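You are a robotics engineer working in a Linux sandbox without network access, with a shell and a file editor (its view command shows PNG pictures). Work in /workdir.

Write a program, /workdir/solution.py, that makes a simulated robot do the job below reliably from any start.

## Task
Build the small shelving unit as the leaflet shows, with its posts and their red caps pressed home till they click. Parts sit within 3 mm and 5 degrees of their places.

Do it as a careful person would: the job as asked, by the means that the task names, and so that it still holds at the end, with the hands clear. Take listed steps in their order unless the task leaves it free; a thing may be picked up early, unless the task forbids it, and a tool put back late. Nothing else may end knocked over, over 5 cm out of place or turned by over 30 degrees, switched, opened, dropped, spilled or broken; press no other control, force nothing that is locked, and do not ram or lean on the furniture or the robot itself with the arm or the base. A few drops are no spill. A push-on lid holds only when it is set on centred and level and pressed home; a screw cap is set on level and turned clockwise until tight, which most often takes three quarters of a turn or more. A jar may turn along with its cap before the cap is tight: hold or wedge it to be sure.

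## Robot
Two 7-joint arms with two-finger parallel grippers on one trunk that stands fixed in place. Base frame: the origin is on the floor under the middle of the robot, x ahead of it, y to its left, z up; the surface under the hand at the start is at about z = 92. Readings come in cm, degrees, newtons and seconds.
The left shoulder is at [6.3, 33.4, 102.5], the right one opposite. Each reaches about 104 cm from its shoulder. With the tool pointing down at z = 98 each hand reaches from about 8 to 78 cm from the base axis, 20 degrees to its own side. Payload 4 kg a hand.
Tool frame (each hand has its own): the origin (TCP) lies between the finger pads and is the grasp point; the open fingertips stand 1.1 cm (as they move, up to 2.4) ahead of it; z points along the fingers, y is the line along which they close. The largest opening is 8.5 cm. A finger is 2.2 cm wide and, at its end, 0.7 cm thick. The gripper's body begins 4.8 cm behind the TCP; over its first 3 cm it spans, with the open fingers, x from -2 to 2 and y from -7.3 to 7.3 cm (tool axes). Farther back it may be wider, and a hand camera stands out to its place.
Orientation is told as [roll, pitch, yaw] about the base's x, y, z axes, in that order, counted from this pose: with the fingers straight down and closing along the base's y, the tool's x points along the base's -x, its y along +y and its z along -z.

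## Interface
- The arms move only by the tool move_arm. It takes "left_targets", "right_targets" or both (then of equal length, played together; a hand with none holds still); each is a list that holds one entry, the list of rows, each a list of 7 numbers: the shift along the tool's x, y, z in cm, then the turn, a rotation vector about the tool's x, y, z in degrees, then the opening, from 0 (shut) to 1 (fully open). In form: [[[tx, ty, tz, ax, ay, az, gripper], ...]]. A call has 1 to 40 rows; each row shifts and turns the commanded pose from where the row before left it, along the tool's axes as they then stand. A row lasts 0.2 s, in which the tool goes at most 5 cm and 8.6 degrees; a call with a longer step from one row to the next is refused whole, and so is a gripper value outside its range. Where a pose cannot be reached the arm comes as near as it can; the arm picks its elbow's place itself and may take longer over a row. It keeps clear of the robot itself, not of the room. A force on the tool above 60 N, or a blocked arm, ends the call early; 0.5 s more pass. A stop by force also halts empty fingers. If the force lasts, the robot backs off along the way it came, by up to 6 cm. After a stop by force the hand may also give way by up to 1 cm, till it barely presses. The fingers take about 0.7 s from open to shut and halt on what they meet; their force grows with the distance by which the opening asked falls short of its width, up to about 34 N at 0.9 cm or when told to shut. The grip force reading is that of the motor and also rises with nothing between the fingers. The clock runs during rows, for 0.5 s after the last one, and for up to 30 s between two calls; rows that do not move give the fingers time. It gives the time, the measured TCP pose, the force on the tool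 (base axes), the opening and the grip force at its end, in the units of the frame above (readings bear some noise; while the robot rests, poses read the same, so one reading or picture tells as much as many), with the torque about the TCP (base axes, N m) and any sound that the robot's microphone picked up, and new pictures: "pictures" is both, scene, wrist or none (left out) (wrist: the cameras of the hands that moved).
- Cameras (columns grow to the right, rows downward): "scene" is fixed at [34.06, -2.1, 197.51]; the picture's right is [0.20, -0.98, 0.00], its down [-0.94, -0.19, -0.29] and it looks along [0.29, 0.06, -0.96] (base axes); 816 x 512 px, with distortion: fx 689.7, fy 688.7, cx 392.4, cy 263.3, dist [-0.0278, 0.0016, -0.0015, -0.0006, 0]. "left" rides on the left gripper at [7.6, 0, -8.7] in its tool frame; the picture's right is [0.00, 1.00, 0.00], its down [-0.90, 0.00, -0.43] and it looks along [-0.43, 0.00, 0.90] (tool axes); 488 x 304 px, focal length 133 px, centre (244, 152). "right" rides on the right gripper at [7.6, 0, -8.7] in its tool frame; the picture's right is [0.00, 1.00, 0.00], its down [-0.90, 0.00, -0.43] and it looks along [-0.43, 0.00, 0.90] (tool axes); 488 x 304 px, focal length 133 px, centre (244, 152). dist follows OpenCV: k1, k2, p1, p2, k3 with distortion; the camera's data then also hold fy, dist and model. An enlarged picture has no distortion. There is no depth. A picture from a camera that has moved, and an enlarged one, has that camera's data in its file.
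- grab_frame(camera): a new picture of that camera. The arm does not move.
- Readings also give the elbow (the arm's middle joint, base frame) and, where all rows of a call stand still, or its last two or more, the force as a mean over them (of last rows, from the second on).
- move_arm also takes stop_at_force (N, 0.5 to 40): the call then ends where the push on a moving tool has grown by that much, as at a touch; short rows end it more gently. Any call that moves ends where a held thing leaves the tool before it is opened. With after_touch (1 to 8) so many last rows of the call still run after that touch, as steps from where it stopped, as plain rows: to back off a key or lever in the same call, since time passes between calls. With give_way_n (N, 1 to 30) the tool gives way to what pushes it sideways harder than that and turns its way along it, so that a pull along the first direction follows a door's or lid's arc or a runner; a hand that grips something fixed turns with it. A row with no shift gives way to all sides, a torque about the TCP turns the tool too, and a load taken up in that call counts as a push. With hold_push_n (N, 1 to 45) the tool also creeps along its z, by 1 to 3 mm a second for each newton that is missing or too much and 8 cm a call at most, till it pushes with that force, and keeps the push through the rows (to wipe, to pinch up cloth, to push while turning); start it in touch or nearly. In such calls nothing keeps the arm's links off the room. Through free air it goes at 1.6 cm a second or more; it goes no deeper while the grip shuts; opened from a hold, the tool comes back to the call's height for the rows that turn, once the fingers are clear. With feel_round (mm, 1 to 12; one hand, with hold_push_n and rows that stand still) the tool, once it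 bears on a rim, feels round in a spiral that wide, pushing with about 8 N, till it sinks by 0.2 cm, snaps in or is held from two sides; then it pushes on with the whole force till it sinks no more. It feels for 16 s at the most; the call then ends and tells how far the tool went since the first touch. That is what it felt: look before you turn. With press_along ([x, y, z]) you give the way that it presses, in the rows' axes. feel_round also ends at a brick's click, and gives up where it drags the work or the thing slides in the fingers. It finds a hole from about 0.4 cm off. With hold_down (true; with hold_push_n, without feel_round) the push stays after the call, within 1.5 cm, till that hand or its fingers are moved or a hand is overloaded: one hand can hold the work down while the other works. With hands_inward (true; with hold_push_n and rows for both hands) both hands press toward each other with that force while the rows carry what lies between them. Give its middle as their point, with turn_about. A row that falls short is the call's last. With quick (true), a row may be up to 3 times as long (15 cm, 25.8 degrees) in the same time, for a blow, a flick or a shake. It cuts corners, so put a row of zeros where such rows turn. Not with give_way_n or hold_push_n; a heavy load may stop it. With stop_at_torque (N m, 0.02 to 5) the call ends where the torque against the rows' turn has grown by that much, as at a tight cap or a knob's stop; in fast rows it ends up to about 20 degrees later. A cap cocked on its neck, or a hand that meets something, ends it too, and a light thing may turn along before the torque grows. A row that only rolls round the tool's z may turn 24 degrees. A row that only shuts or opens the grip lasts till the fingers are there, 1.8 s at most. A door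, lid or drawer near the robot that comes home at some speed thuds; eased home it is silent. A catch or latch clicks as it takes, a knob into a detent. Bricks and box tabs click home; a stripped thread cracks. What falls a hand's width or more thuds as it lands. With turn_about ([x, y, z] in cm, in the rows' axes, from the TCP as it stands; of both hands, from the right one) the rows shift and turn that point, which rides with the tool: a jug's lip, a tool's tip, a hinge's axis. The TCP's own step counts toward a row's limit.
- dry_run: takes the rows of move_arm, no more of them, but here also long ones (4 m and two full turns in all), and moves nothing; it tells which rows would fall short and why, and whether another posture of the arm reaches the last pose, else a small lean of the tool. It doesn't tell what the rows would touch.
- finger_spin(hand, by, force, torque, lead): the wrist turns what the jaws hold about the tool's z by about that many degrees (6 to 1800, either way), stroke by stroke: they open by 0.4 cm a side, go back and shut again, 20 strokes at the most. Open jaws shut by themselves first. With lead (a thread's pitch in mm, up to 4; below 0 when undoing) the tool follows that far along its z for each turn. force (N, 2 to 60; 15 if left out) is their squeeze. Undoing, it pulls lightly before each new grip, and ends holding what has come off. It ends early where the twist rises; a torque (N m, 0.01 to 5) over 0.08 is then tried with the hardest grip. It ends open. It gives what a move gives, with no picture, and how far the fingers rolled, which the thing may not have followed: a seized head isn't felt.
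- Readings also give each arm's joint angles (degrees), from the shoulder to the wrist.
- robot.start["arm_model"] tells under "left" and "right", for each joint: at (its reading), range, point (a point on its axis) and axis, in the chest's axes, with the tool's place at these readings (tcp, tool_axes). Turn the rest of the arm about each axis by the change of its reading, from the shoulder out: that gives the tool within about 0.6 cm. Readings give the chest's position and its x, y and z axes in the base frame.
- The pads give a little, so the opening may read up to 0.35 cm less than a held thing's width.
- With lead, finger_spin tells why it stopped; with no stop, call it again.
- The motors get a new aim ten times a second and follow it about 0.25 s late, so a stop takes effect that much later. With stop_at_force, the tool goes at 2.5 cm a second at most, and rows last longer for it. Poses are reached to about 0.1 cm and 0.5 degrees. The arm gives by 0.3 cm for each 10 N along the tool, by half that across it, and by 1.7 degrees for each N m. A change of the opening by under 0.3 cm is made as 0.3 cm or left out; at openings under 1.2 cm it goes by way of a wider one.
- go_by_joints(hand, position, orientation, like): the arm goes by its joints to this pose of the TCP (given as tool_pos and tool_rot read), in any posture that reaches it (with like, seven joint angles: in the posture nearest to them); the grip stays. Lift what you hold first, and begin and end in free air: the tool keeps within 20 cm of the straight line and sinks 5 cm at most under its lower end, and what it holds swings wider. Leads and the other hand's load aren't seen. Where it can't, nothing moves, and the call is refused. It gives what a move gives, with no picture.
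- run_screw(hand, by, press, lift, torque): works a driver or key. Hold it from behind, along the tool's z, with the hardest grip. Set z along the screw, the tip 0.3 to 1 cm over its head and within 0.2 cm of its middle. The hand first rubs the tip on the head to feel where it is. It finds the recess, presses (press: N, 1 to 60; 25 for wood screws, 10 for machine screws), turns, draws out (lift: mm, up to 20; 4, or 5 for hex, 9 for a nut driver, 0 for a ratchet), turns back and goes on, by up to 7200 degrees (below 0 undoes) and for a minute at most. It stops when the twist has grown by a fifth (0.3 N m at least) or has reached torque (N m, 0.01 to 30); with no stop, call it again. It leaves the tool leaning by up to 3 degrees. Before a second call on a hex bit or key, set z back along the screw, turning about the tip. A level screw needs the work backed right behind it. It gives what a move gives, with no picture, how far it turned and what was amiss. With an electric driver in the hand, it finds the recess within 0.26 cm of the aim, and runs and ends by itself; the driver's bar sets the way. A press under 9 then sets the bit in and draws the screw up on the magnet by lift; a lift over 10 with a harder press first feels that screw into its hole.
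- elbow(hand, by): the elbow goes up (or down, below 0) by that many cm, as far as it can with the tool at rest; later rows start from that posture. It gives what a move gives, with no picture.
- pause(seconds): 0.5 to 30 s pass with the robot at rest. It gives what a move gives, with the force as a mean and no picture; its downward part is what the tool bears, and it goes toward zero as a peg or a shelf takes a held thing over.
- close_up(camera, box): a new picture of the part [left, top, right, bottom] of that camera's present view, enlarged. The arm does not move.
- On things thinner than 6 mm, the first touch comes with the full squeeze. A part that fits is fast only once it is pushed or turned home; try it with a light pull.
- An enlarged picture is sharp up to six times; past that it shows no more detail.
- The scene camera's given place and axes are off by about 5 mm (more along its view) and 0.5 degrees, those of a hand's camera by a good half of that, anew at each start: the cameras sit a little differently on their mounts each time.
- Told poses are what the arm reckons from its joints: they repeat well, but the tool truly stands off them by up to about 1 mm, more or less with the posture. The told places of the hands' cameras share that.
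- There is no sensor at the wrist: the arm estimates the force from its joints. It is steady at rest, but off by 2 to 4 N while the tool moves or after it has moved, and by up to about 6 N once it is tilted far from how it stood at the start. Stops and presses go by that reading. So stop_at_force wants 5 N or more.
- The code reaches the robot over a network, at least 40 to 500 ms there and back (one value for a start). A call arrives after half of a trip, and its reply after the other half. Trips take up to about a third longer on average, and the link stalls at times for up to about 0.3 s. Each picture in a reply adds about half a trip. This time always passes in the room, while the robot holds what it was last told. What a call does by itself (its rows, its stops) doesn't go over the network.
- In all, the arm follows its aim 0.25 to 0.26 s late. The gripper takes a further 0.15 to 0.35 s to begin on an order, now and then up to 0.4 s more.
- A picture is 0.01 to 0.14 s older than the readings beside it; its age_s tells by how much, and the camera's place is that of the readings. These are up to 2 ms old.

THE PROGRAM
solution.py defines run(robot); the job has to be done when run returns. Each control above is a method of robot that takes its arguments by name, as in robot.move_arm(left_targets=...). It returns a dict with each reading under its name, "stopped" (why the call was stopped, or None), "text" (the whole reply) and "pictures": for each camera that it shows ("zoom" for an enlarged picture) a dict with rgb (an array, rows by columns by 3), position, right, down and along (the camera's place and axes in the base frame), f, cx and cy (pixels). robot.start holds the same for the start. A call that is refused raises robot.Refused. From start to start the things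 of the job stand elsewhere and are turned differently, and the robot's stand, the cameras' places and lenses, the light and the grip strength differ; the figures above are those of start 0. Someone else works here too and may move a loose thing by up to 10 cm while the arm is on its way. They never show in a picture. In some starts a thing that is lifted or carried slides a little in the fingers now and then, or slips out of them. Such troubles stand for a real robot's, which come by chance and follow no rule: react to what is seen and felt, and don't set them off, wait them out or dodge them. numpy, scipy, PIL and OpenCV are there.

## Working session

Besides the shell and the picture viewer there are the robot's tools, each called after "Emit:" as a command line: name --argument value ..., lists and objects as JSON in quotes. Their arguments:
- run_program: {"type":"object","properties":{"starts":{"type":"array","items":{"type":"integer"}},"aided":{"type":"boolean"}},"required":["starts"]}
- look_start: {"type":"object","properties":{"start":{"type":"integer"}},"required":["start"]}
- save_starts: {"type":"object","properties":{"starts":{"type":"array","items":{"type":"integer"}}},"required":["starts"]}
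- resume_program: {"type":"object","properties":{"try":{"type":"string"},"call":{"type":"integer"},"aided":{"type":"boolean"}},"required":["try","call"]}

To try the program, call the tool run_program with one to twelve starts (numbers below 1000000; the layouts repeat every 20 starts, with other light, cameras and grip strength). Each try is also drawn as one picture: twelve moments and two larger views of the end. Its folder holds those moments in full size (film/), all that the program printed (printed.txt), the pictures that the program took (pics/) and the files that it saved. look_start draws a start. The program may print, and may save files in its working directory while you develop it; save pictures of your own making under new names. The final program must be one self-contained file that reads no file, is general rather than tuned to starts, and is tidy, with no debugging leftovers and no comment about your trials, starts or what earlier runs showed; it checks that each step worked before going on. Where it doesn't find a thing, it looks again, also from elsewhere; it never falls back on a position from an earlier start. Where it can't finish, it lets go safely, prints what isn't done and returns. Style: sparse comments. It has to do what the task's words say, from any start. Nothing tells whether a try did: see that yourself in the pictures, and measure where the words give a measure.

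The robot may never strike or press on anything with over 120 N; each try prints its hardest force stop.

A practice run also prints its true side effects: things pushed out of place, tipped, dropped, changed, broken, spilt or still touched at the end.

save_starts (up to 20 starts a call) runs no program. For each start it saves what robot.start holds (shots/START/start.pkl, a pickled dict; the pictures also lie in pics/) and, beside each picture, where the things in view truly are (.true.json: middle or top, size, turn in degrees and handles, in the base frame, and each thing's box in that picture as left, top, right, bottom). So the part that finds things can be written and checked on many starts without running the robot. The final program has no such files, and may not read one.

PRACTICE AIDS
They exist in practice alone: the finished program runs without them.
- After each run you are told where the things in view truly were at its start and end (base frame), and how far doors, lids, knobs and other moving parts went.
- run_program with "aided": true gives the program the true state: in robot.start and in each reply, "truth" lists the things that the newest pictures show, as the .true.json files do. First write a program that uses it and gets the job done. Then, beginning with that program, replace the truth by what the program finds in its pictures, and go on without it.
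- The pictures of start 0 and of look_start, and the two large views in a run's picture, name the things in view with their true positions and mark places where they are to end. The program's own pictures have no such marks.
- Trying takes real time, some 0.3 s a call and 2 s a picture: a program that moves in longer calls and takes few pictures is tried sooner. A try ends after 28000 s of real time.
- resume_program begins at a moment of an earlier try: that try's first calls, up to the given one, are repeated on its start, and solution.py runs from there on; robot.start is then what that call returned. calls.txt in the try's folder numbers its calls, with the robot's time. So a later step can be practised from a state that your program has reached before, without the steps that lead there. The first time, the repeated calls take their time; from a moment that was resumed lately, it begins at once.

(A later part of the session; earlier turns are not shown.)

```bash
cd /workdir/dev; cat d_scene.py
```

```text
KIT = {"shelf": 2, "long spacer": 4, "short spacer": 4, "cap": 4, "post": 4}
STANDS = {"post": "holder", "short spacer": "peg", "long spacer": "peg"}
SURE = {"base": 0.4, "stack": 0.2, "leaflet": 0.2, "shelf": 0.32, "holder": 0.24, "post": 0.22,
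        "short spacer": 0.3, "long spacer": 0.3, "cap": 0.3}
SURE_NEARBY = {"shelf": 0.33, "post": 0.28, "short spacer": 0.36, "long spacer": 0.36, "cap": 0.42}


def table_top(level):
    return Solid(pose([58, 5, level - 10]), (66, 130, 10))


def spots(floor, step, rise=0.0, margin=0.0):
    """Points all over the top of a flat solid."""
    x, y, z = floor.size
    return apply(floor.frame, box_points((margin - x / 2, margin - y / 2, z + rise), (x / 2 - margin, y / 2 - margin, z + rise), step))


def yaws(start, stop, step, first=np.eye(3)):
    return [turn("z", angle) @ first for angle in np.arange(start, stop, step)]


def looseness(part, shift):
    """A spread of so much along each of the part's axes, with turns that move its ends about as far."""
    if part.kind == "shelf":
        return np.array([1, 1, 1, 7, 5, 4]) * shift
    angle = np.degrees(1 / (part.height / 2 + 1.5))
    return np.array([1, 1, 1, angle, angle, 0]) * shift


class Scene:
    """What is known to be on the table."""

    def __init__(self):
        self.board = self.base = None
        self.fixed, self.loose, self.built = [], [], []

    @property
    def level(self):
        return self.base.foot[2]

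    @property
    def parts(self):
        return [self.base] + self.fixed + self.loose + self.built

    def solids(self, without=()):
        if self.base is None:
            return [Solid(pose([60, 0, TABLE_Z - 10]), (300, 300, 10)), Solid(pose([80, 0, TABLE_Z]), (70, 300, 21.5))]
        table = Solid(pose([60, 0, self.level - BOARD_THICKNESS - 10]), (300, 300, 10))
        return [table, self.board] + [solid for part in self.parts if part not in without for solid in part.solids()]

    def floors(self):
        plates = [part.solids()[0] for part in self.parts if part.kind in ("base", "shelf") and part.upright]
        return [table_top(self.level - BOARD_THICKNESS), self.board] + plates

    def find_base(self, views):
        frames = poses(spots(table_top(TABLE_Z), 2.5, 1.0), yaws(0, 180, 12))
        base, score = search("base", views, frames, 1.2, (1.2, 1.2, 0.8, 0, 0, 5), 3)[0]
        if score < SURE["base"]:
            return False
        self.set_base(base, views)
        frames = poses(spots(self.board, 2.5), yaws(-60, 61, 10))
        leaflet, score = search("leaflet", views, frames, 1.5, (1.5, 1.5, 0, 0, 0, 5), 2)[0]
        self.fixed = [leaflet] if score > SURE["leaflet"] else []
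        return True

    def set_base(self, base, views):
        """Also outlines the board, as the patch of wood at the level of the base."""
        self.base = base
        x, y = np.meshgrid(np.arange(20, 105, 0.25), np.arange(-65, 75, 0.25))
        points = np.dstack([x, y, np.full_like(x, self.level)])
        wood = np.fmin.reduce([view.at("wood", points) for view in views]) > 0.5
        labels = ndimage.label(ndimage.binary_opening(wood, iterations=2))[0]
        patch = labels == np.argmax(np.bincount(labels.ravel(), labels.ravel() > 0))
        middle, size, angle = cv2.minAreaRect(points[patch][:, :2].astype(np.float32))
        self.board = Solid(pose([*middle, self.level - 3], turn("z", angle)), (size[0] + 0.25, size[1] + 0.25, 3))
        for part in self.fixed + self.loose:
            part.frame[2, 3] = self.level

    def sight_stack(self, views, play):
        """Where the base with all that is built on it is seen, by how much that differs, and the score."""
        riders = [part for part in self.built if part.kind == "post"] + self.built[4:][-4:]
        seen, score = refine(self.base, views, (play, play, 0, 0, 0, 4 * play), 0.06, 30, riders=riders)
        return seen, seen.offset(self.base), score

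    def move_stack(self, base):
        for part in self.built:
            part.frame = base.frame @ np.linalg.inv(self.base.frame) @ part.frame
        self.base = base

    def is_free(self, kind, frames):
        """Whether a part could be in these poses; it may be on a stand or threaded on a post."""
        core = Part(kind, np.eye(4)).core() @ frames[:, :3, :3].transpose(0, 2, 1) + frames[:, None, :3, 3]
        mates = ("holder",) if kind == "post" else ("peg", "post")
        return clearance(core, self.solids([part for part in self.fixed + self.built if part.kind in mates]), 1.0) > 0.2

    def missing(self, kind):
        return KIT[kind] - sum(part.kind == kind for part in self.loose + self.built)

    def standing(self, kind, views):
        """Places where parts of the kind seem to stand on the board, with their scores."""
        if kind == "shelf":
            frames, blur, spread = poses(spots(self.board, 2.5), yaws(0, 180, 12)), 1.0, (1.2, 1.2, 0.5, 0, 0, 5)
        else:
            frames, blur, spread = poses(spots(self.board, 1.0)), 0.5, (0.5, 0.5, 0, 0, 0, 0)
        frames = frames[self.is_free(kind, frames)]
        found = search("holder" if kind == "post" else kind, views, frames, blur, spread, self.missing(kind) + 3)
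        if kind == "post":
            found = [refine(Part(kind, holder.frame), views, (0.2, 0.2, 0, 0, 0, 0), 0.08)
                     for holder, score in found if score > SURE["holder"]]
        for part, _ in found:
            part.frame[2, 3] = self.level
        return [(part, score) for part, score in found if score > SURE[kind]]

    def find_kit(self, views):
        for kind in filter(self.missing, KIT):
            for part, _ in self.standing(kind, views):
                if self.missing(kind) and self.is_free(kind, part.frame[None])[0]:
                    self.loose.append(part)
        return not any(map(self.missing, KIT))

    def add_stands(self):
        self.fixed += [Part(STANDS[part.kind], part.frame.copy()) for part in self.loose if part.kind in STANDS]

    def forget_gone(self, views):
        for part in list(self.loose):
            seen = sum(view.covers(part.kind, part.frame[None])[0] for view in views)
            if seen > 1 and refine(part, views, looseness(part, 0.15), 0.08, 20)[1] < SURE[part.kind]:
                self.loose.remove(part)

    def fallen_poses(self, kind, views):
        """Poses on any floor in which a coloured part would be where its colour is seen."""
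        radius, length = ROUND[kind]
        frames = []
        for floor in self.floors():
            for rise, rotations in ((length / 2, [np.eye(3)]), (radius, yaws(0, 180, 15, LYING))):
                points = spots(floor, 0.8, rise)
                colour = np.fmax.reduce([view.at(COLOURS[kind], points[None])[0] for view in views])
                frames.append(poses(points[colour > 0.5], rotations) @ pose(-UP * length / 2))
        return np.vstack(frames)

    def fallen_posts(self, views):
        """Bars in single pictures, each with its ends at all heights along their lines of sight."""
        radius, length = ROUND["post"]
        table = table_top(self.level + radius)
        lattice = box_points((0, -75, -75), (0, 75, 75), (1, 0.6, 3.0))
        flat = np.vstack([pose(table.frame[:3, 3] + UP * 10, rotation) @ poses(lattice) for rotation in yaws(0, 180, 3.6, LYING)])
        flat = flat[table.distance(middles("post", flat) - UP) < 0]
        rises = box_points((-1.2, -1.2, -2), (17, 17, 2), (0.6, 0.6, 2))
        rises = rises[rises[:, :2].min(1) < 7]
        frames = []
        for view in views:
            eye = view.frame[:3, 3]
            for bar, _ in search("post", [view], flat, 0.25, (0, 0.3, 2, 1.5, 0, 0), 3, novelty):
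                ends = apply(bar.frame, [UP * 0, UP * length])
                ends = ends + (eye - ends) * rises[:, :2, None] / (eye[2] - table.top)
                axes = unit(ends[:, 1] - ends[:, 0])
                feet = ends.mean(1) + axes * (rises[:, 2:] - length / 2)
                frames.append(poses(feet))
                frames[-1][:, :3, :3] = along(axes)
        return np.vstack(frames)

    def fallen_shelves(self, seat):
        """Poses flat on the table, propped up on something, and caught on the posts."""
        tilts = [turn("xy", angles) for angles in itertools.product((-24, -12, 0, 12, 24), repeat=2)]
        caught = seat.frame @ poses(box_points((-4, -4, 0), (4, 4, 16), 2.0), [a @ b for a in yaws(-12, 13, 12) for b in tilts])
        propped = [a @ b for a in yaws(0, 180, 12) for b in (turn("x", 16), turn("x", -16), turn("y", 10), turn("y", -10))]
        return np.vstack([poses(spots(self.floors()[0], 2.5), yaws(0, 180, 12)), poses(spots(self.board, 2.5, 1.5), propped), caught])

    def guesses(self, kind, views, seat):
        """Where a missing part may be, likeliest first; the slower searches run only when they are asked for."""
        views = [view.without([part for part in self.loose + self.built if part.kind == kind != "shelf"]) for view in views]
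        if kind == seat.kind and rate(kind, views, seat.frame[None], 0.2)[0] > 0.7 * SURE[kind]:
            yield seat
        if kind in ("post", "shelf"):
            yield from (part for part, _ in self.standing(kind, views))
        if kind == "shelf":
            frames, blur = self.fallen_shelves(seat), 1.0
        else:
            frames, blur = (self.fallen_posts(views), 0.25) if kind == "post" else (self.fallen_poses(kind, views), 0.4)
        frames = frames[self.is_free(kind, frames)]
        found = search(kind, views, frames, blur, looseness(Part(kind, np.eye(4)), blur), self.missing(kind) + 2, novelty)
        yield from (part for part, score in found if score > 0.4 * SURE[kind])

    def identify(self, part, views):
        """The pose near the given one that fits the views best, and its score; a cap may be any way up."""
        guesses = [part]
        if part.kind == "cap":
            guesses += [Part.around("cap", part.middle, axis) for axis in [UP, -UP] + [spin[0] for spin in yaws(0, 360, 45)]]
        spread = looseness(part, 0.4) * (1, 1, 3 if part.kind == "post" else 1, 1, 1, 1)
        seen, score = max((refine(guess, views, spread, effort=30) for guess in guesses), key=lambda pair: pair[1])
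        return self.settle(seen), score

    def settle(self, part):
        """Puts the part exactly on the floor that it seems to lie or stand on."""
        x, y, z = part.middle
        tops = [floor.top for floor in self.floors() if floor.top < z and floor.distance(np.array([x, y, floor.top - 0.1])) < 0]
        top = max(tops, default=self.level - BOARD_THICKNESS)
        if part.kind == "shelf":
            heading = np.degrees(np.arctan2(part.frame[1, 0], part.frame[0, 0]))
            rests = [Part("shelf", pose([x, y, top], turn("z", heading)))]
        else:
            axis = part.axis if part.kind == "cap" else part.axis * np.copysign(1, part.axis[2])
            part = Part.around(part.kind, part.middle, axis)
            rests = [Part.around(part.kind, np.array([x, y, top + ROUND[part.kind][0]]), unit(axis * (1, 1, 0) + 1e-9)),
                     Part.around(part.kind, np.array([x, y, top + part.height / 2]), np.copysign(UP, axis[2]))]
        return next((rest for rest in rests if rest.offset(part) < 0.4), part)

    def clearings(self, kind):
        """Free places on the board where a part can be laid down, the roomiest first."""
        radius = ROUND[kind][0]
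        points = spots(self.board, 1.5, radius, 3.5)
        space = points[:, None] + np.vstack([ring(0, 0, 1), ring(3, 8, 6), ring(4, 16, 6)])
        merit = clearance(space, self.solids()[2:], 6.0) - 0.04 * np.linalg.norm(points[:, :2], axis=1)
        for _ in range(4):
            best = points[np.argmax(merit)]
            merit[np.linalg.norm(points - best, axis=1) < 10] = -99
            yield Part.around(kind, best, np.array([0, np.copysign(1, best[1] - self.base.foot[1]), 0]))
```

```bash
cd /workdir/dev; cat e_build.py
```

```text
STEPS = (("post", 0.8), ("short spacer", 3.0), ("shelf", 7.5), ("long spacer", 9.7), ("shelf", 16.2), ("cap", 18.6))
SNAPPING = ("post", "cap")
POST_TOP = PLATE[2] + ROUND["post"][1]
HEADROOM, SEATED = 3.0, 0.55

# Places of the left hand (x, y, z, heading, tilt); those of the right hand are their mirror images.
PARK = (36, 46, 126, 0, 15)
LOOKS = ((34, 36, 122, 0, 15), (50, 32, 122, 0, 25), (64, 30, 122, -70, 25), (50, 8, 122, 0, 25), (34, 12, 122, 0, 15))
FURTHER_LOOKS = ((56, 44, 124, 10, 10), (58, 4, 126, -30, 10), (56, 30, 112, -80, 60), (42, 10, 108, -10, 65), (50, 30, 122, -140, 20))

# Directions (heading, tilt) from which the left hand looks at a thing.
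BASE_LOOKS = ((-10, 15), (-80, 35), (10, 50), (-70, 12))
CLOSE_LOOKS = ((-80, 40), (-10, 15), (10, 50), (70, 40), (-45, 45), (40, 20), (-120, 35), (120, 35), (0, 70))

# How far a held part may have shifted and turned along its own axes.
PLAY_IN_HAND = {"short spacer": (0.3, 0.05, 0.6, 0, 2, 0), "long spacer": (0.3, 0.05, 0.6, 0, 2, 0),
                "cap": (0.3, 0.05, 0.3, 0, 0, 0), "shelf": (0.5, 0.15, 0.6, 2, 3, 1)}


@dataclass
class Hold:
    """A way to grip a part: the tool's pose in the part's frame, and openings of the fingers."""
    tool: np.ndarray
    width: float
    approach: float
    release: float


def end_for_end(length):
    return pose(UP * length, turn("x", 180))


def holds(kind):
    """Ways to grip a part, the best first."""
    if kind == "shelf":
        return [Hold(pose([1.3 * side, -CORNERS[0, 1], 3.05], hand_rotation(90 - 90 * side, 15)), 2 * RAIL_RADIUS, 2.5, 2.5)
                for side in (1, -1)]
    radius, length = ROUND[kind]

    def across(angle, height, depth, spare):
        rotation = hand_rotation(0, angle)
        return Hold(pose(UP * height - rotation[:, 2] * depth, rotation), 2 * radius, 2 * radius + spare, 2 * radius + 1)

    def at_tips(angle, height):
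        """The fingers reach only so far past the axis that the part can lie on a floor."""
        reach = (radius - 0.12 - FINGER_WIDTH / 2 * np.cos(np.radians(angle))) / np.sin(np.radians(angle))
        return across(angle, height, finger_tip(2 * radius) - reach, 1.1)

    standing, lying = {"post": ((60, 9.5, 0.6), itertools.product((80, 90, 68), (11, 13, 9.5, 15, 17))),
                       "short spacer": ((60, 3.3, 0.6), ((65, 3.1), (78, 3.3), (90, 3.3), (55, 2.9))),
                       "long spacer": ((55, 5.0, 0.6), itertools.product((65, 78, 90), (5.0, 3.2))),
                       "cap": ((40, 1.92, 1.1), ((78, 1.5), (90, 1.4), (68, 1.5), (58, 1.4)))}[kind]
    ways = [across(*standing, 2.0)] + [at_tips(*hold) for hold in lying]
    if kind != "post":
        by_ends = pose([0.2 - finger_tip(length), 0, length / 2], LYING @ turn("z", 90))
        ways.append(Hold(by_ends, length, length + 1.6, length + 1.6))
    if kind == "cap":
        ways += [Hold(end_for_end(length) @ way.tool, way.width, way.approach, way.release) for way in ways[1:]]
    return ways


def twins(part):
    """The poses in which the part would look the same."""
    if part.kind == "shelf":
        return part.frame @ poses([np.zeros(3)], yaws(0, 360, 180))
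    frames = [part.frame] if part.kind == "cap" else [part.frame, part.frame @ end_for_end(part.height)]
    return np.vstack([frame @ poses([np.zeros(3)], yaws(0, 360, 10)) for frame in frames])


def station(arm, x, y, z, heading, tilt):
    return pose([x, y * arm.outward, z], hand_rotation(heading * arm.outward, tilt))


def facing(point, heading, tilt, distance):
    """The tool pose from which the camera sees the point clear of the fingers."""
    rotation = hand_rotation(heading, tilt)
    return pose(point - rotation @ (unit(np.array([-0.2, 0, 1])) * distance + CAMERA[:3, 3]), rotation)


def pictures_of(arm, part, margin, masked=True):
    if part.kind == "post":
        ends = apply(part.frame, np.outer([0, 0.55, 1], UP * part.height))
        return [arm.look(half, margin + 0.6, masked) for half in (ends[:2], ends[1:])]
    return [arm.look(part.points(), margin, masked)]


class Builder:
    def __init__(self, robot):
        self.arms = [Arm(robot, side) for side in ("left", "right")]
        self.scene = Scene()
        self.active = None
        self.first_views = []

    # Moving about

    def obstacles(self, arm):
        return self.scene.solids() + [solid for other in self.arms if other is not arm for solid in other.resting]

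    def travel(self, arm, plans):
        for _ in range(4 if plans else 0):
            plan = arm.travel(plans, self.obstacles(arm))
            if plan:
                return plan
            arm.lift(5.0)
        raise Trouble(f"the {arm.side} arm finds no clear way")

    def reaches(self, arm, frame):
        """Goes to the pose if it is free and in reach."""
        solids = self.obstacles(arm)
        plans = arm.plans([[frame]], solids) if clearance(apply(frame, arm.outline()), solids) > 2 else []
        return bool(plans and self.travel(arm, plans))

    def rise(self, arm):
        """Straight up, till the hand and its load are clear of everything."""
        heights = np.arange(0, 31, 1.5)
        room = clearance(apply(arm.frame, arm.outline()) + heights[:, None, None] * UP, self.scene.solids(), HEADROOM)
        if room[0] < HEADROOM:
            arm.lift(heights[np.argmax(room)], 1.5)

    def park(self, arm):
        self.rise(arm)
        self.reaches(arm, station(arm, *PARK))
        arm.resting = arm.solids()

    def use(self, arm):
        """Only one arm is over the work at a time."""
        if self.active not in (None, arm):
            self.park(self.active)
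        self.active = arm

    def free_arms(self):
        return [arm for arm in sorted(self.arms, key=lambda arm: arm is not self.active) if arm.load is None]

    # Looking

    def survey(self, stations):
        views = []
        for arm in self.free_arms():
            self.use(arm)
            views += [arm.view(PICTURE * (0.5, 0.335), 0.5, 35) for place in stations if self.reaches(arm, station(arm, *place))]
        for view, earlier in itertools.product(views, self.first_views):
            if np.linalg.norm(view.told - earlier.told) < 2:
                view.earlier = earlier
        return views

    def look_round(self, arm, points, middle, distance, directions, count, blocking=()):
        """Pictures of the points from so many of the directions as are open."""
        self.use(arm)
        views = []
        for heading, tilt in directions:
            frame = facing(middle, heading * arm.outward, tilt, distance)
            sight = np.linspace(middle, (frame @ CAMERA)[:3, 3], 30)[3:]
            if len(views) < count and clearance(sight, blocking) > 0.3 and self.reaches(arm, frame):
                views.append(arm.look(points, 2.3))
        return views

    def prepare(self):
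        scene = self.scene
        for arm in self.arms:
            self.park(arm)
        views = self.survey(LOOKS)
        self.first_views = list(views)
        if not (scene.find_base(views) and scene.find_kit(views)):
            views += self.survey(FURTHER_LOOKS)
            if scene.base is None and not scene.find_base(views):
                raise Trouble("the base can't be found")
            scene.find_kit(views)
        scene.add_stands()
        mouths = apply(scene.base.frame, CORNERS + UP * SOCKET_TOP)
        close = [view for arm in self.free_arms() for view in self.look_round(arm, mouths, mouths.mean(0), 22, BASE_LOOKS, 4)]
        base, marks = calibrate(scene.base, close + views, self.arms)
        if marks < 16:
            raise Trouble("the sockets of the base can't be made out")
        scene.set_base(base, views)

    def stack_points(self):
        return np.vstack([part.core() for part in [self.scene.base] + self.scene.built])

    def stack_is_there(self, arm, tolerance):
        _, shift, score = self.scene.sight_stack([arm.look(self.stack_points(), 2.0)], 0.3)
        return shift < tolerance and score > SURE["stack"]

    def find_stack(self):
        """Measures anew where the base stands; returns the pictures."""
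        scene = self.scene
        for play in (0.8, 4.0):
            points = self.stack_points()
            views = self.look_round(self.free_arms()[0], points, scene.base.foot + UP * 8, 30 + 2 * play, CLOSE_LOOKS, 3)
            seen, shift, score = scene.sight_stack(views, play)
            if score > SURE["stack"]:
                if shift > 0.15:
                    scene.move_stack(seen)
                return views
        raise Trouble("the base can't be found")

    def examine(self, guess):
        """Looks at a place from nearby, and lists the part as loose if it is there."""
        scene = self.scene
        arm = self.active if abs(guess.middle[1]) < 12 else self.arms[int(guess.middle[1] < 0)]
        others = scene.solids()
        scene.loose.append(guess)
        views = self.look_round(arm, guess.points(), guess.middle, 30 if guess.kind == "shelf" else 26, CLOSE_LOOKS, 3, others)
        scene.loose.remove(guess)
        part, score = scene.identify(guess, views)
        known = [other for other in scene.loose + scene.built if other.kind == part.kind]
        if score > SURE_NEARBY[part.kind] and all(part.offset(other) > 1 for other in known):
            scene.loose.append(part)

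    def take_stock(self, seat):
        """Forgets loose parts that have gone and looks for all that are missing."""
        scene, views = self.scene, []
        for stations in (LOOKS, FURTHER_LOOKS):
            views += self.survey(stations)
            if stations is LOOKS:
                _, shift, score = scene.sight_stack(views, 0.8)
                if shift > 0.5 or score < SURE["stack"]:
                    self.find_stack()
                scene.forget_gone(views)
            for kind in filter(scene.missing, KIT):
                for guess in scene.guesses(kind, views, self.seated(seat)):
                    self.examine(guess)
                    if not scene.missing(kind):
                        break
            if not scene.missing(seat.kind):
                return

    # Planning a grip

    def shafts(self, part, hold, picking):
        """Free upright ways of the hand to the part, and their costs: each is in, out, and down to the grip."""
        own = [other for other in self.scene.parts if other is part or part.kind in ROUND and other.kind in ROUND
               and part.upright and np.linalg.norm((other.foot - part.foot)[:2]) < 0.6]
        tools = twins(part) @ hold.tool
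        tools = tools[(tools[:, 2, 2] < 0.05) & (tools[:, 0, 2] > -0.6) & ((np.abs(tools[:, 2, 1]) < 0.2) | (part.kind == "shelf"))]
        others, all_but_part = self.scene.solids(own), self.scene.solids([part])
        pieces = hand_pieces(hold.approach if picking else hold.release)
        pads, body = np.vstack(pieces[:2] + hand_pieces(hold.width)[:2]), np.vstack(pieces[2:])
        lifts = np.arange(0, 31, 1.5)[:, None, None] * UP
        carried = clearance(part.points() + lifts, all_but_part, HEADROOM)
        paths, costs = [], []
        for tool in tools:
            tight = clearance(apply(tool, pads) + lifts[:8] + UP * 0.2, others, 1.0).min()
            room = clearance(apply(tool, body) + lifts, others, HEADROOM).min() if tight > 0.2 else 0
            if room < 0.4:
                continue
            hand = apply(tool, np.vstack(pieces)[::2]) + lifts
            clear = clearance(hand, all_but_part, 5.0)
            empty = np.flatnonzero((clear >= 5.0) & (clearance(hand, part.solids(), HEADROOM) >= HEADROOM))
            loaded = np.flatnonzero(np.minimum(clear, carried) >= HEADROOM)
            if len(empty) and len(loaded):
                tops = [1.5 * empty[0], 1.5 * loaded[0]][::1 if picking else -1]
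                paths.append([shifted(tool, UP * height) for height in (*tops, *np.linspace(max(tops), 0, 5))])
                costs.append((HEADROOM - room) ** 2 + 10 * max(0, 0.5 - tight))
        return paths, costs

    def plans(self, arm, shafts):
        paths, costs = shafts
        return arm.plans(paths, self.obstacles(arm), costs) if paths else []

    def best_arm(self, part, *shafts):
        options = []
        for arm in self.arms:
            best = [plan.cost for shaft in shafts for plan in self.plans(arm, shaft)[:1]]
            if len(best) == len(shafts):
                across = max(0, -arm.outward * part.middle[1])
                options.append((sum(best) + 0.2 * across + 1.5 * (arm is not self.active), arm.side, arm))
        return min(options)[2] if options else None

    def choose(self, part, goals):
        """An arm, a hold and the first of the goals to which the part can be carried with them, or None."""
        picks = {}
        for goal in goals:
            for i, hold in enumerate(holds(part.kind)):
                if i not in picks:
                    picks[i] = self.shafts(part, hold, True)
                arm = picks[i][0] and self.best_arm(part, picks[i], self.shafts(goal, hold, False))
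                if arm:
                    return arm, hold, goal
        return None

    # Handling parts

    def recheck(self, arm, part, play):
        """Looks at a loose part once more; returns by how much its place had to be corrected."""
        if part.kind == "shelf" or abs(part.axis[2]) > 0.97:
            free = (1, 1, 0, 0, 0, 1)
        else:
            free = (0, 1, part.kind != "post", 1, 0, 0)
        views = pictures_of(arm, part, 3 * play)
        seen, score = refine(part, views, looseness(part, play) * free)
        tipped = part.kind == "cap" and score < 0.6 and angle_between(self.scene.identify(seen, views)[0].axis, seen.axis) > 40
        if score < SURE[part.kind] or tipped:
            self.scene.loose.remove(part)
            raise Astray(f"the {part.kind} is not where it was")
        shift = seen.offset(part)
        part.frame = seen.frame
        return shift

    def grasp(self, arm, part, hold):
        """Picks the part up and lifts it clear."""
        self.use(arm)
        arm.grip(hold.approach)
        for _ in range(3):
            plan = self.travel(arm, self.plans(arm, self.shafts(part, hold, True)))
            way_in, way_out = (frame[2, 3] - plan.path[-1][2, 3] for frame in plan.path[:2])
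            tool = np.linalg.inv(part.frame) @ plan.path[-1]
            if self.recheck(arm, part, 0.5) > 0.8:
                continue
            arm.trim(shifted(part.frame @ tool, UP * way_in))
            arm.lift(-way_in, 0.5, stop_at_force=10)
            if (arm.frame - part.frame @ tool)[2, 3] < 0.35 and self.recheck(arm, part, 0.3) < 0.6:
                arm.trim(part.frame @ tool, 0.3)
                arm.grip(0)
                if -0.35 < arm.width - hold.width < 0.2:
                    self.scene.loose.remove(part)
                    arm.load, arm.hold, arm.source = Part(part.kind, np.linalg.inv(hold.tool)), hold, part
                    return arm.lift(way_out)
                arm.grip(hold.approach)
            arm.lift(plan.path[0][2, 3] - arm.aim[2, 3])
        self.scene.loose.remove(part)
        raise Astray(f"the {part.kind} can't be gripped")

    def measure_load(self, arm):
        """Sees how the part has slid in the fingers."""
        arm.load = Part(arm.load.kind, np.linalg.inv(arm.hold.tool))
        part = arm.held()
        if part.kind == "post":
            # Only its top shows well; a slight lean is taken out by the socket.
            top = part.frame @ pose(UP * (part.height - ROUND["post top"][1]))
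            slides = box_points((0, -0.2, -3), (0, 0.2, 1.5), 0.04)
            view = arm.look(apply(top, [UP * -3, UP * 2.5]), 1.0, False)
            scores = rate("post top", [view], top @ poses(slides), 0.02)
            seen, score = Part("post", part.frame @ pose(slides[np.argmax(scores)] * UP)), scores.max()
        else:
            views = pictures_of(arm, part, 1.5, part.kind == "shelf")
            seen, score = refine(part, views, PLAY_IN_HAND[part.kind], stiffness=0.004)
        if score > SURE[part.kind]:
            arm.load = Part(part.kind, np.linalg.inv(arm.frame) @ seen.frame)

    def approach(self, arm, goal):
        """Carries the load to over the goal; returns the load's pose there and the height for the way out."""
        self.use(arm)
        plan = self.travel(arm, self.plans(arm, self.shafts(goal, arm.hold, False)))
        return plan.path[-1] @ np.linalg.inv(arm.hold.tool), plan.path[1][2, 3]

    def lower(self, arm, target, mouth):
        """Lowers the load, threading it at the mouth's height over the target; tells whether it came to rest there."""
        def above(height):
            return shifted(target @ np.linalg.inv(arm.load.frame), UP * height)

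        def height():
            return arm.held().foot[2] - target[2, 3]

        def on_line():
            return np.linalg.norm((arm.held().foot - target[:3, 3])[:2]) < 0.9

        arm.trim(above(mouth + 1.5), 1.5)
        arm.trim(above(mouth + 1.0))
        arm.lift(-mouth - 2.2, 0.5, stop_at_force=10)
        if height() > max(SEATED, mouth - 0.7):
            arm.push_down(12, feel_round=6)
        for _ in range(6):
            before = height()
            if SEATED < before < mouth - 0.7 and on_line():
                arm.push_down(12, give_way_n=4)
            if before - height() < 0.3:
                break
        return -0.9 < height() < SEATED and on_line()

    def let_go(self, arm, height):
        arm.load = None
        arm.grip(arm.hold.release)
        arm.lift(height - arm.aim[2, 3])

    def put_down(self, arm, spot):
        self.rise(arm)
        target, way_out = self.approach(arm, spot)
        self.lower(arm, target, ROUND[STANDS[spot.kind]][1] if spot.kind in STANDS and spot.upright else 0)
        self.let_go(arm, way_out)
        self.scene.loose.append(spot)

    def place(self, arm, seat):
        """Brings the load to its seat; tells whether it clicked."""
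        mouth = (SOCKET_TOP if seat.kind == "post" else POST_TOP) - seat.foot[2]
        for attempt in range(3):
            if attempt:
                self.rise(arm)
                self.find_stack()
            target, way_out = self.approach(arm, self.seated(seat))
            clicks = arm.clicks
            self.measure_load(arm)
            if not self.lower(arm, target, mouth):
                continue
            for force in (20, 28) if seat.kind in SNAPPING else ():
                if arm.clicks == clicks and arm.held().foot[2] > target[2, 3] - 0.9:
                    arm.push_down(force)
            if seat.kind not in SNAPPING or arm.clicks > clicks or self.stack_is_there(arm, 1.0):
                self.let_go(arm, way_out)
                return arm.clicks > clicks
        self.put_down(arm, arm.source)
        raise Astray(f"the {seat.kind} won't go into its place")

    def touch(self, part, tools):
        """Sets the shut fingertips on the part, in one of these poses; returns the arm and the way it took."""
        for tool in tools:
            shafts = self.shafts(part, Hold(tool, 0, 0, 0), True)
            arm = self.best_arm(part, shafts)
            if arm:
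                self.use(arm)
                arm.grip(0)
                plan = self.travel(arm, self.plans(arm, shafts))
                arm.trim(plan.path[0])
                arm.line(shifted(plan.path[-1], -UP * 1.0), 0.5, stop_at_force=6)
                return arm, plan
        raise Trouble(f"the {part.kind} is out of reach")

    def press_home(self, part):
        """Presses on the top of a part for which the grip was too weak; tells whether it clicked."""
        clicks = sum(arm.clicks for arm in self.arms)
        arm, plan = self.touch(part, [pose(UP * (part.height + finger_tip(0)), hand_rotation(0, 0))])
        for force in (25, 35, 45):
            if sum(arm.clicks for arm in self.arms) == clicks and arm.frame[2, 3] > plan.path[-1][2, 3] - 0.7:
                arm.push_down(force)
        arm.line(plan.path[0])
        return sum(arm.clicks for arm in self.arms) > clicks

    # The job

    def seated(self, seat):
        return Part(seat.kind, self.scene.base.frame @ seat.frame)

    def seats(self):
        """The places of the parts on the base, in the leaflet's order and the far corners first."""
        corners = sorted(CORNERS, key=lambda corner: -apply(self.scene.base.frame, corner) @ (3, 1, 0))
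        return [Part(kind, pose(corner + UP * level))
                for kind, level in STEPS for corner in ([np.zeros(3)] if kind == "shelf" else corners)]

    def confirm(self, part):
        """Checks that the part that was just let go is in its place and that the base has stayed put."""
        def is_seen(views):
            return rate(part.kind, views, part.frame[None], 0.15)[0] > 0.8 * SURE[part.kind]

        if not (self.stack_is_there(self.active, 0.4) and is_seen(pictures_of(self.active, part, 1.5))):
            if not is_seen(self.find_stack()):
                self.scene.built.remove(part)
                raise Astray(f"the {part.kind} is not in its place")

    def bring(self, seat):
        """Takes one step toward filling the seat; returns None while it is empty, else whether the part clicked."""
        goal = self.seated(seat)
        parts = sorted((part for part in self.scene.loose if part.kind == seat.kind),
                       key=lambda part: (part.upright, np.linalg.norm(part.middle - goal.middle)))
        for part in parts:
            if part.offset(goal) < (1.0 if seat.kind in SNAPPING else 0.5):
                self.scene.loose.remove(part)
                return False
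        for part in parts:
            clearings = self.scene.clearings(part.kind) if part.kind in COLOURS else ()
            choice = self.choose(part, itertools.chain([goal], clearings))
            if choice:
                arm, hold, place = choice
                self.grasp(arm, part, hold)
                return self.place(arm, seat) if place is goal else self.put_down(arm, place)
        raise Astray(f"no {seat.kind} is in reach")

    def fill(self, seat):
        """Fits a part, and starts over whenever one goes astray."""
        for _ in range(8):
            try:
                clicked = self.bring(seat)
                if clicked is not None:
                    part = self.seated(seat)
                    self.scene.built.append(part)
                    self.confirm(part)
                    if seat.kind in SNAPPING and not (clicked or self.press_home(part)):
                        self.scene.built.remove(part)
                        raise Trouble(f"the {seat.kind} doesn't click")
                    return
            except Astray as news:
                print(f"Looking round again: {news}.")
                self.active.grip(max(self.active.width, 3.0))
                self.rise(self.active)
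                self.take_stock(seat)
        raise Trouble(f"no {seat.kind} could be brought to its place")

    def build(self):
        self.prepare()
        for seat in self.seats():
            self.fill(seat)

    def finish(self):
        """Puts back whatever is still held and takes the hands away."""
        for arm in self.arms:
            if arm.load is not None:
                self.put_down(arm, arm.source)
        if self.active:
            self.park(self.active)


def run(robot):
    builder = Builder(robot)
    for step in (builder.build, builder.finish):
        try:
            step()
        except Exception as trouble:
            print(f"Stopped: {trouble}.")
    undone = Counter(KIT) - Counter(part.kind for part in builder.scene.built)
    if undone:
        print("Not done, still to be fitted:", ", ".join(f"{count} x {kind}" for kind, count in undone.items()))
    else:
        print("The shelving unit is built.")
```

```bash
cd /workdir/dev; cat fake.py; echo ------; cat z_log.py; echo ------; cat tv.py; echo -----; cat show.py; ls /workdir /workdir/runs | head -80
```

```text
"""kinematic stand-in for the robot with stubbed vision: exercises the planner and the flow"""
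import pickle, sys, time, numpy as np
from scipy.spatial.transform import Rotation
for f in ('a_geom','b_motion','c_vision','d_scene','e_build'): exec(compile(open(f'/workdir/dev/{f}.py').read(),f,'exec'))
np.set_printoptions(precision=1,suppress=True,linewidth=200)
def note(*a): pass
YS=(-11,-17.2,-23.4,-29.6)
def stock(S):
    S.base=Part('base',pose([62,8,93.2],turn('z',90))); S.board=Solid(pose([72.9,7.8,90.2]),(49,84.7,3))
    S.fixed=[Part('leaflet',pose([76.8,7.9,93.2]))]
    S.loose=[Part(k,pose([x,y,93.2])) for k,x in (("post",73.5),("long spacer",66.5),("short spacer",59.5),("cap",53)) for y in YS]+[Part('shelf',pose([63,y,93.2])) for y in (28.1,43.1)]
    return True
Scene.find_base=lambda S,v: stock(S); Scene.find_kit=lambda S,v: True; Scene.set_base=lambda S,b,v: None
def calibrate(base,views,arms): return base,40
def refine(part,*a,**k): return part,0.5
def rate(*a,**k): return [0.5]
Arm.view=lambda *a,**k: None
class Fake:
    class Refused(Exception): pass
    def __init__(s,start=6):
        s.start=pickle.load(open(f'/workdir/shots/{start}/start.pkl','rb')); s.st={k:v for k,v in s.start.items() if k!='pictures'}; s.st['text']=''
        s.ch={n:Chain(s.start,n) for n in('left','right')}; s.n=0; s.swings=0
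    def set(s,n,F,q):
        s.n+=1; s.st[n+'_tool_pos']=np.round(F[:3,3],2).tolist(); s.st[n+'_tool_rot']=np.round(Rotation.from_matrix(F[:3,:3]@DOWN_TOOL).as_euler('xyz',degrees=True),2).tolist(); s.st[n+'_joint angles']=q.tolist()
    def move_arm(s,**kw):
        n='left' if 'left_targets' in kw else 'right'
        F=pose(s.st[n+'_tool_pos'],turn('xyz',s.st[n+'_tool_rot'])@DOWN_TOOL); q=np.array([s.st[n+'_joint angles']])
        for r in kw[n+'_targets'][0]:
            F=nudged(F,np.r_[r[:3],np.radians(r[3:6])]); q,_=s.ch[n].solve(q,F,3)
        if 'stop_at_force' in kw and getattr(s,'B').active.load is not None and len(kw[n+'_targets'][0])<40: F=shifted(F,UP*1.2)
        s.st['text']='heard snap' if 'hold_push_n' in kw else ''
        s.st[n+'_grip_width']=(r[6]*8.5 or s.width); s.set(n,F,q[0]); return dict(s.st)
    def go_by_joints(s,hand,position,orientation,like):
        s.swings+=1; s.st['text']=''; s.set(hand,pose(position,turn('xyz',orientation)@DOWN_TOOL),np.array(like)); return dict(s.st)
if __name__=='__main__':
    R=Fake(int(sys.argv[1]) if len(sys.argv)>1 else 6); B=R.B=Builder(R); t=time.time(); B.prepare(); print('prepare',R.n,round(time.time()-t))
    _t=Builder.travel
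    def travel(self,arm,plans):
        n=R.swings; m=R.n; p=_t(self,arm,plans); z=p.path[-1][:3,2]
        print('   ',arm.side[0],'legs',R.swings-n,'lifts',R.n-m-R.swings+n,'cost %.1f'%p.cost,'at',p.path[-1][:3,3],'head %.0f'%np.degrees(np.arctan2(z[1],z[0])),'tops',[round(f[2,3]-p.path[-1][2,3],1).item() for f in p.path[:2]],end=';'); return p
    Builder.travel=travel
    for seat in B.seats():
        R.width=holds(seat.kind)[0].width; t=time.time(); print(seat.kind[:5],end=''); B.fit(seat); print(' %.1fs'%(time.time()-t))
    B.finish(); print(R.n)
------


import pickle as _pickle, time as _time
_out = open('moves.txt', 'w'); _print = print
def note(*a):
    _print(*a, file=_out, flush=True)
def print(*a):
    note(*a); _print(*a)
class _Logger:
    def __init__(self, robot):
        self._r = robot; self.start = robot.start; self.Refused = robot.Refused; self.log = []; self.n = 0; self.tag=''; self.last=robot.start
    def __getattr__(self, name):
        f = getattr(self._r, name)
        def call(**kw):
            self.n += 1
            try:
                o = f(**kw)
            except self._r.Refused as e:
                note('  #%d REFUSED' % self.n, name, str(e)[:200]); raise
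            if 'time' in o: self.last = {k: v for k, v in o.items() if k not in ('pictures', 'text')}
            if name in ('move_arm', 'go_by_joints', 'pause'):
                s = kw.get('hand') or ('left' if 'left_targets' in kw else 'right')
                extra = [l[:60].replace('stopped in row','STOP').replace(' hand): the','') for l in o['text'].split('\n') if not l.startswith(('left_', 'right_', 'chest', 'time', 'left joints', 'right joints'))]
                opts = {k: v for k, v in kw.items() if k in ('stop_at_force', 'hold_push_n', 'give_way_n', 'feel_round')}
                note('  #%d %.0fs %s %s' % (self.n, o['time'], name[:2], s[0]), o[s + '_tool_pos'], o[s + '_tool_rot'], 'F', o[s + '_contact_force'], 'w', o[s + '_grip_width'], o[s + '_gripper_force'],
                      'q', np.round(o[s + '_joint angles']).astype(int).tolist(), ('dq %.0f' % np.abs(np.array(kw['like']) - o[s + '_joint angles']).max()) if 'like' in kw else '', opts or '', extra or '')
            for cam, p in (o.get('pictures') or {}).items():
                if o.get('truth') and _B: _cmp(o['truth'])
                self.log.append(dict(n=self.n, tag=self.tag, camera=kw.get('camera', cam), pic=p, state=self.last, truth=o.get('truth')))
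            return o
        return call
_B = []; _truth = []
_NAMES = {"post": "steel post", "cap": "post cap", "shelf": "basket shelf", "short spacer": "short spacer", "long spacer": "long spacer"}
def _cmp(t): _truth[:] = t
def _err(part):
    T = [t for t in _truth if t['name'] == _NAMES[part.kind]]
    if not T: return ''
    t = min(T, key=lambda t: np.linalg.norm(t['centre'] - part.middle))
    return 'ERR %s tilt %s/%.0f' % ((part.middle - t['centre']).round(2), t['tilt'], angle_between(part.axis, UP))
_init = Builder.__init__
def _i(self, robot): _init(self, robot); _B.append(self)
Builder.__init__ = _i
_refine = refine
def refine(part, views, spread, *a, **k):
    seen, score = _refine(part, views, spread, *a, **k)
    if not a and part.kind in _NAMES: note('refine', part.kind, 'in hand' if _B[0].active.load is not None else '', seen.middle.round(2), 'moved', (seen.middle - part.middle).round(2), 'turned %.1f score %.2f' % (angle_between(seen.axis, part.axis), score), _err(seen))
    return seen, score
_stock = Scene.take_stock
def _s(self, views, seat):
    r = _B[0].arms[0].robot; o = r.grab_frame(camera='scene')
    print('TRUTH', [(t['centre'], t['tilt'], t['yaw']) for t in o.get('truth') or [] if t['name'] == _NAMES[seat.kind]])
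    out = _stock(self, views, seat)
    print('FOUND', [(p.middle.round(1).tolist(), round(angle_between(p.axis, UP))) for p in self.loose if p.kind == seat.kind]); return out
Scene.take_stock = _s
_fit = Builder.fit
def _f(self, seat): note('=== FIT', seat.kind, seat.foot.round(2)); self.arms[0].robot.tag = seat.kind; _fit(self, seat)
Builder.fit = _f
_run = run
def run(robot):
    r = _Logger(robot); t = _time.process_time()
    try:
        _run(r)
    finally:
        print('cpu', round(_time.process_time() - t), 'pictures', len(r.log), 'calls', r.n)
        _pickle.dump(dict(start=robot.start, log=r.log, mounts={a.side: a.mount for a in _B[0].arms}, base=_B[0].scene.base.frame), open('log.pkl', 'wb'))
------
"""offline helpers: exec the modules and wrap logged pictures"""
import sys, pickle, time
sys.path.insert(0,'/workdir/dev')
for f in ('a_geom','b_motion','c_vision','d_scene','e_build'): exec(compile(open(f'/workdir/dev/{f}.py').read(),f,'exec'))
from show import load, grid, label
np.set_printoptions(precision=2,suppress=True,linewidth=200)
class FA:
    def __init__(s,side): s.side=side; s.mount=np.zeros(6)
def mkview(e,arms,masked=True,dist=None):
    a=arms[e['camera']]; st=e['state']; sd=a.side
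    a.frame=pose(st[sd+'_tool_pos'],turn('xyz',st[sd+'_tool_rot'])@DOWN_TOOL); a.width=st[sd+'_grip_width']
    v=View(e['pic'],a,dist or {'survey':35,'calib':22,'lost':35,'top':30,'hover':15,'at':12,'near':12}.get(e['tag'].split()[-1],20),masked); v.tool=a.frame; v.e=e; return v
def draw(v,parts,scale=1,gamma=0.7,mask=True):
    im=(255*(v.rgb/255)**gamma).astype(np.uint8)
    if mask: im[v.hidden>0]=im[v.hidden>0]*0.7+np.array([60,0,60])
    im=cv2.resize(im,None,fx=scale,fy=scale,interpolation=cv2.INTER_CUBIC)
    for p in parts:
        eye=apply(np.linalg.inv(p.frame),v.frame[:3,3])[None]
        for f,l in outline(p.kind,eye):
            for s in l[0]:
                q=(v.project(apply(p.frame,s))+0.5)*scale-0.5
                if np.abs(q).max()<5000: cv2.polylines(im,[(q*16).astype(np.int32)],False,(0,255,0) if f!='dark' else (255,0,255),1,cv2.LINE_AA,4)
    return im
note=print
-----
import pickle, sys, numpy as np, cv2
def load(run):
    return pickle.load(open(f'/workdir/runs/{run}/log.pkl','rb'))
def grid(ims, cols=3, size=(488,304), out='/workdir/pics/m.png'):
    ims=[cv2.resize(i,size,interpolation=cv2.INTER_AREA if i.shape[1]>size[0] else cv2.INTER_CUBIC) for i in ims]
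    while len(ims)%cols: ims.append(ims[0]*0)
    cv2.imwrite(out,np.vstack([np.hstack(ims[i:i+cols]) for i in range(0,len(ims),cols)])[...,::-1])
def label(im,t):
    im=np.ascontiguousarray(im).copy(); cv2.putText(im,t,(4,14),0,0.5,(0,255,0)); return im
if __name__=='__main__':
    L=load(sys.argv[1])['log']
    ns=[int(a) for a in sys.argv[2:]]
    if not ns: print([(e['n'],e['tag']) for e in L])
    else: grid([label(e['pic']['rgb'],f"{e['n']} {e['tag']}") for e in L if e['n'] in ns])
/workdir:
dev
pics
runs
shots
solution.py
start0

/workdir/runs:
002_start6
003_start6
004_start6
005_start8
006_start6
007_start6
008_start6
009_start6
010_start1
010_start12
010_start7
011_start0
011_start10
011_start11
011_start2
011_start3
011_start4
011_start5
011_start9
012_start13
012_start17
012_start2
012_start3
012_start5
012_start9
013_start22
013_start27
014_start30
014_start31
014_start32
014_start33
014_start34
014_start35
014_start36
014_start37
014_start38
014_start39
```

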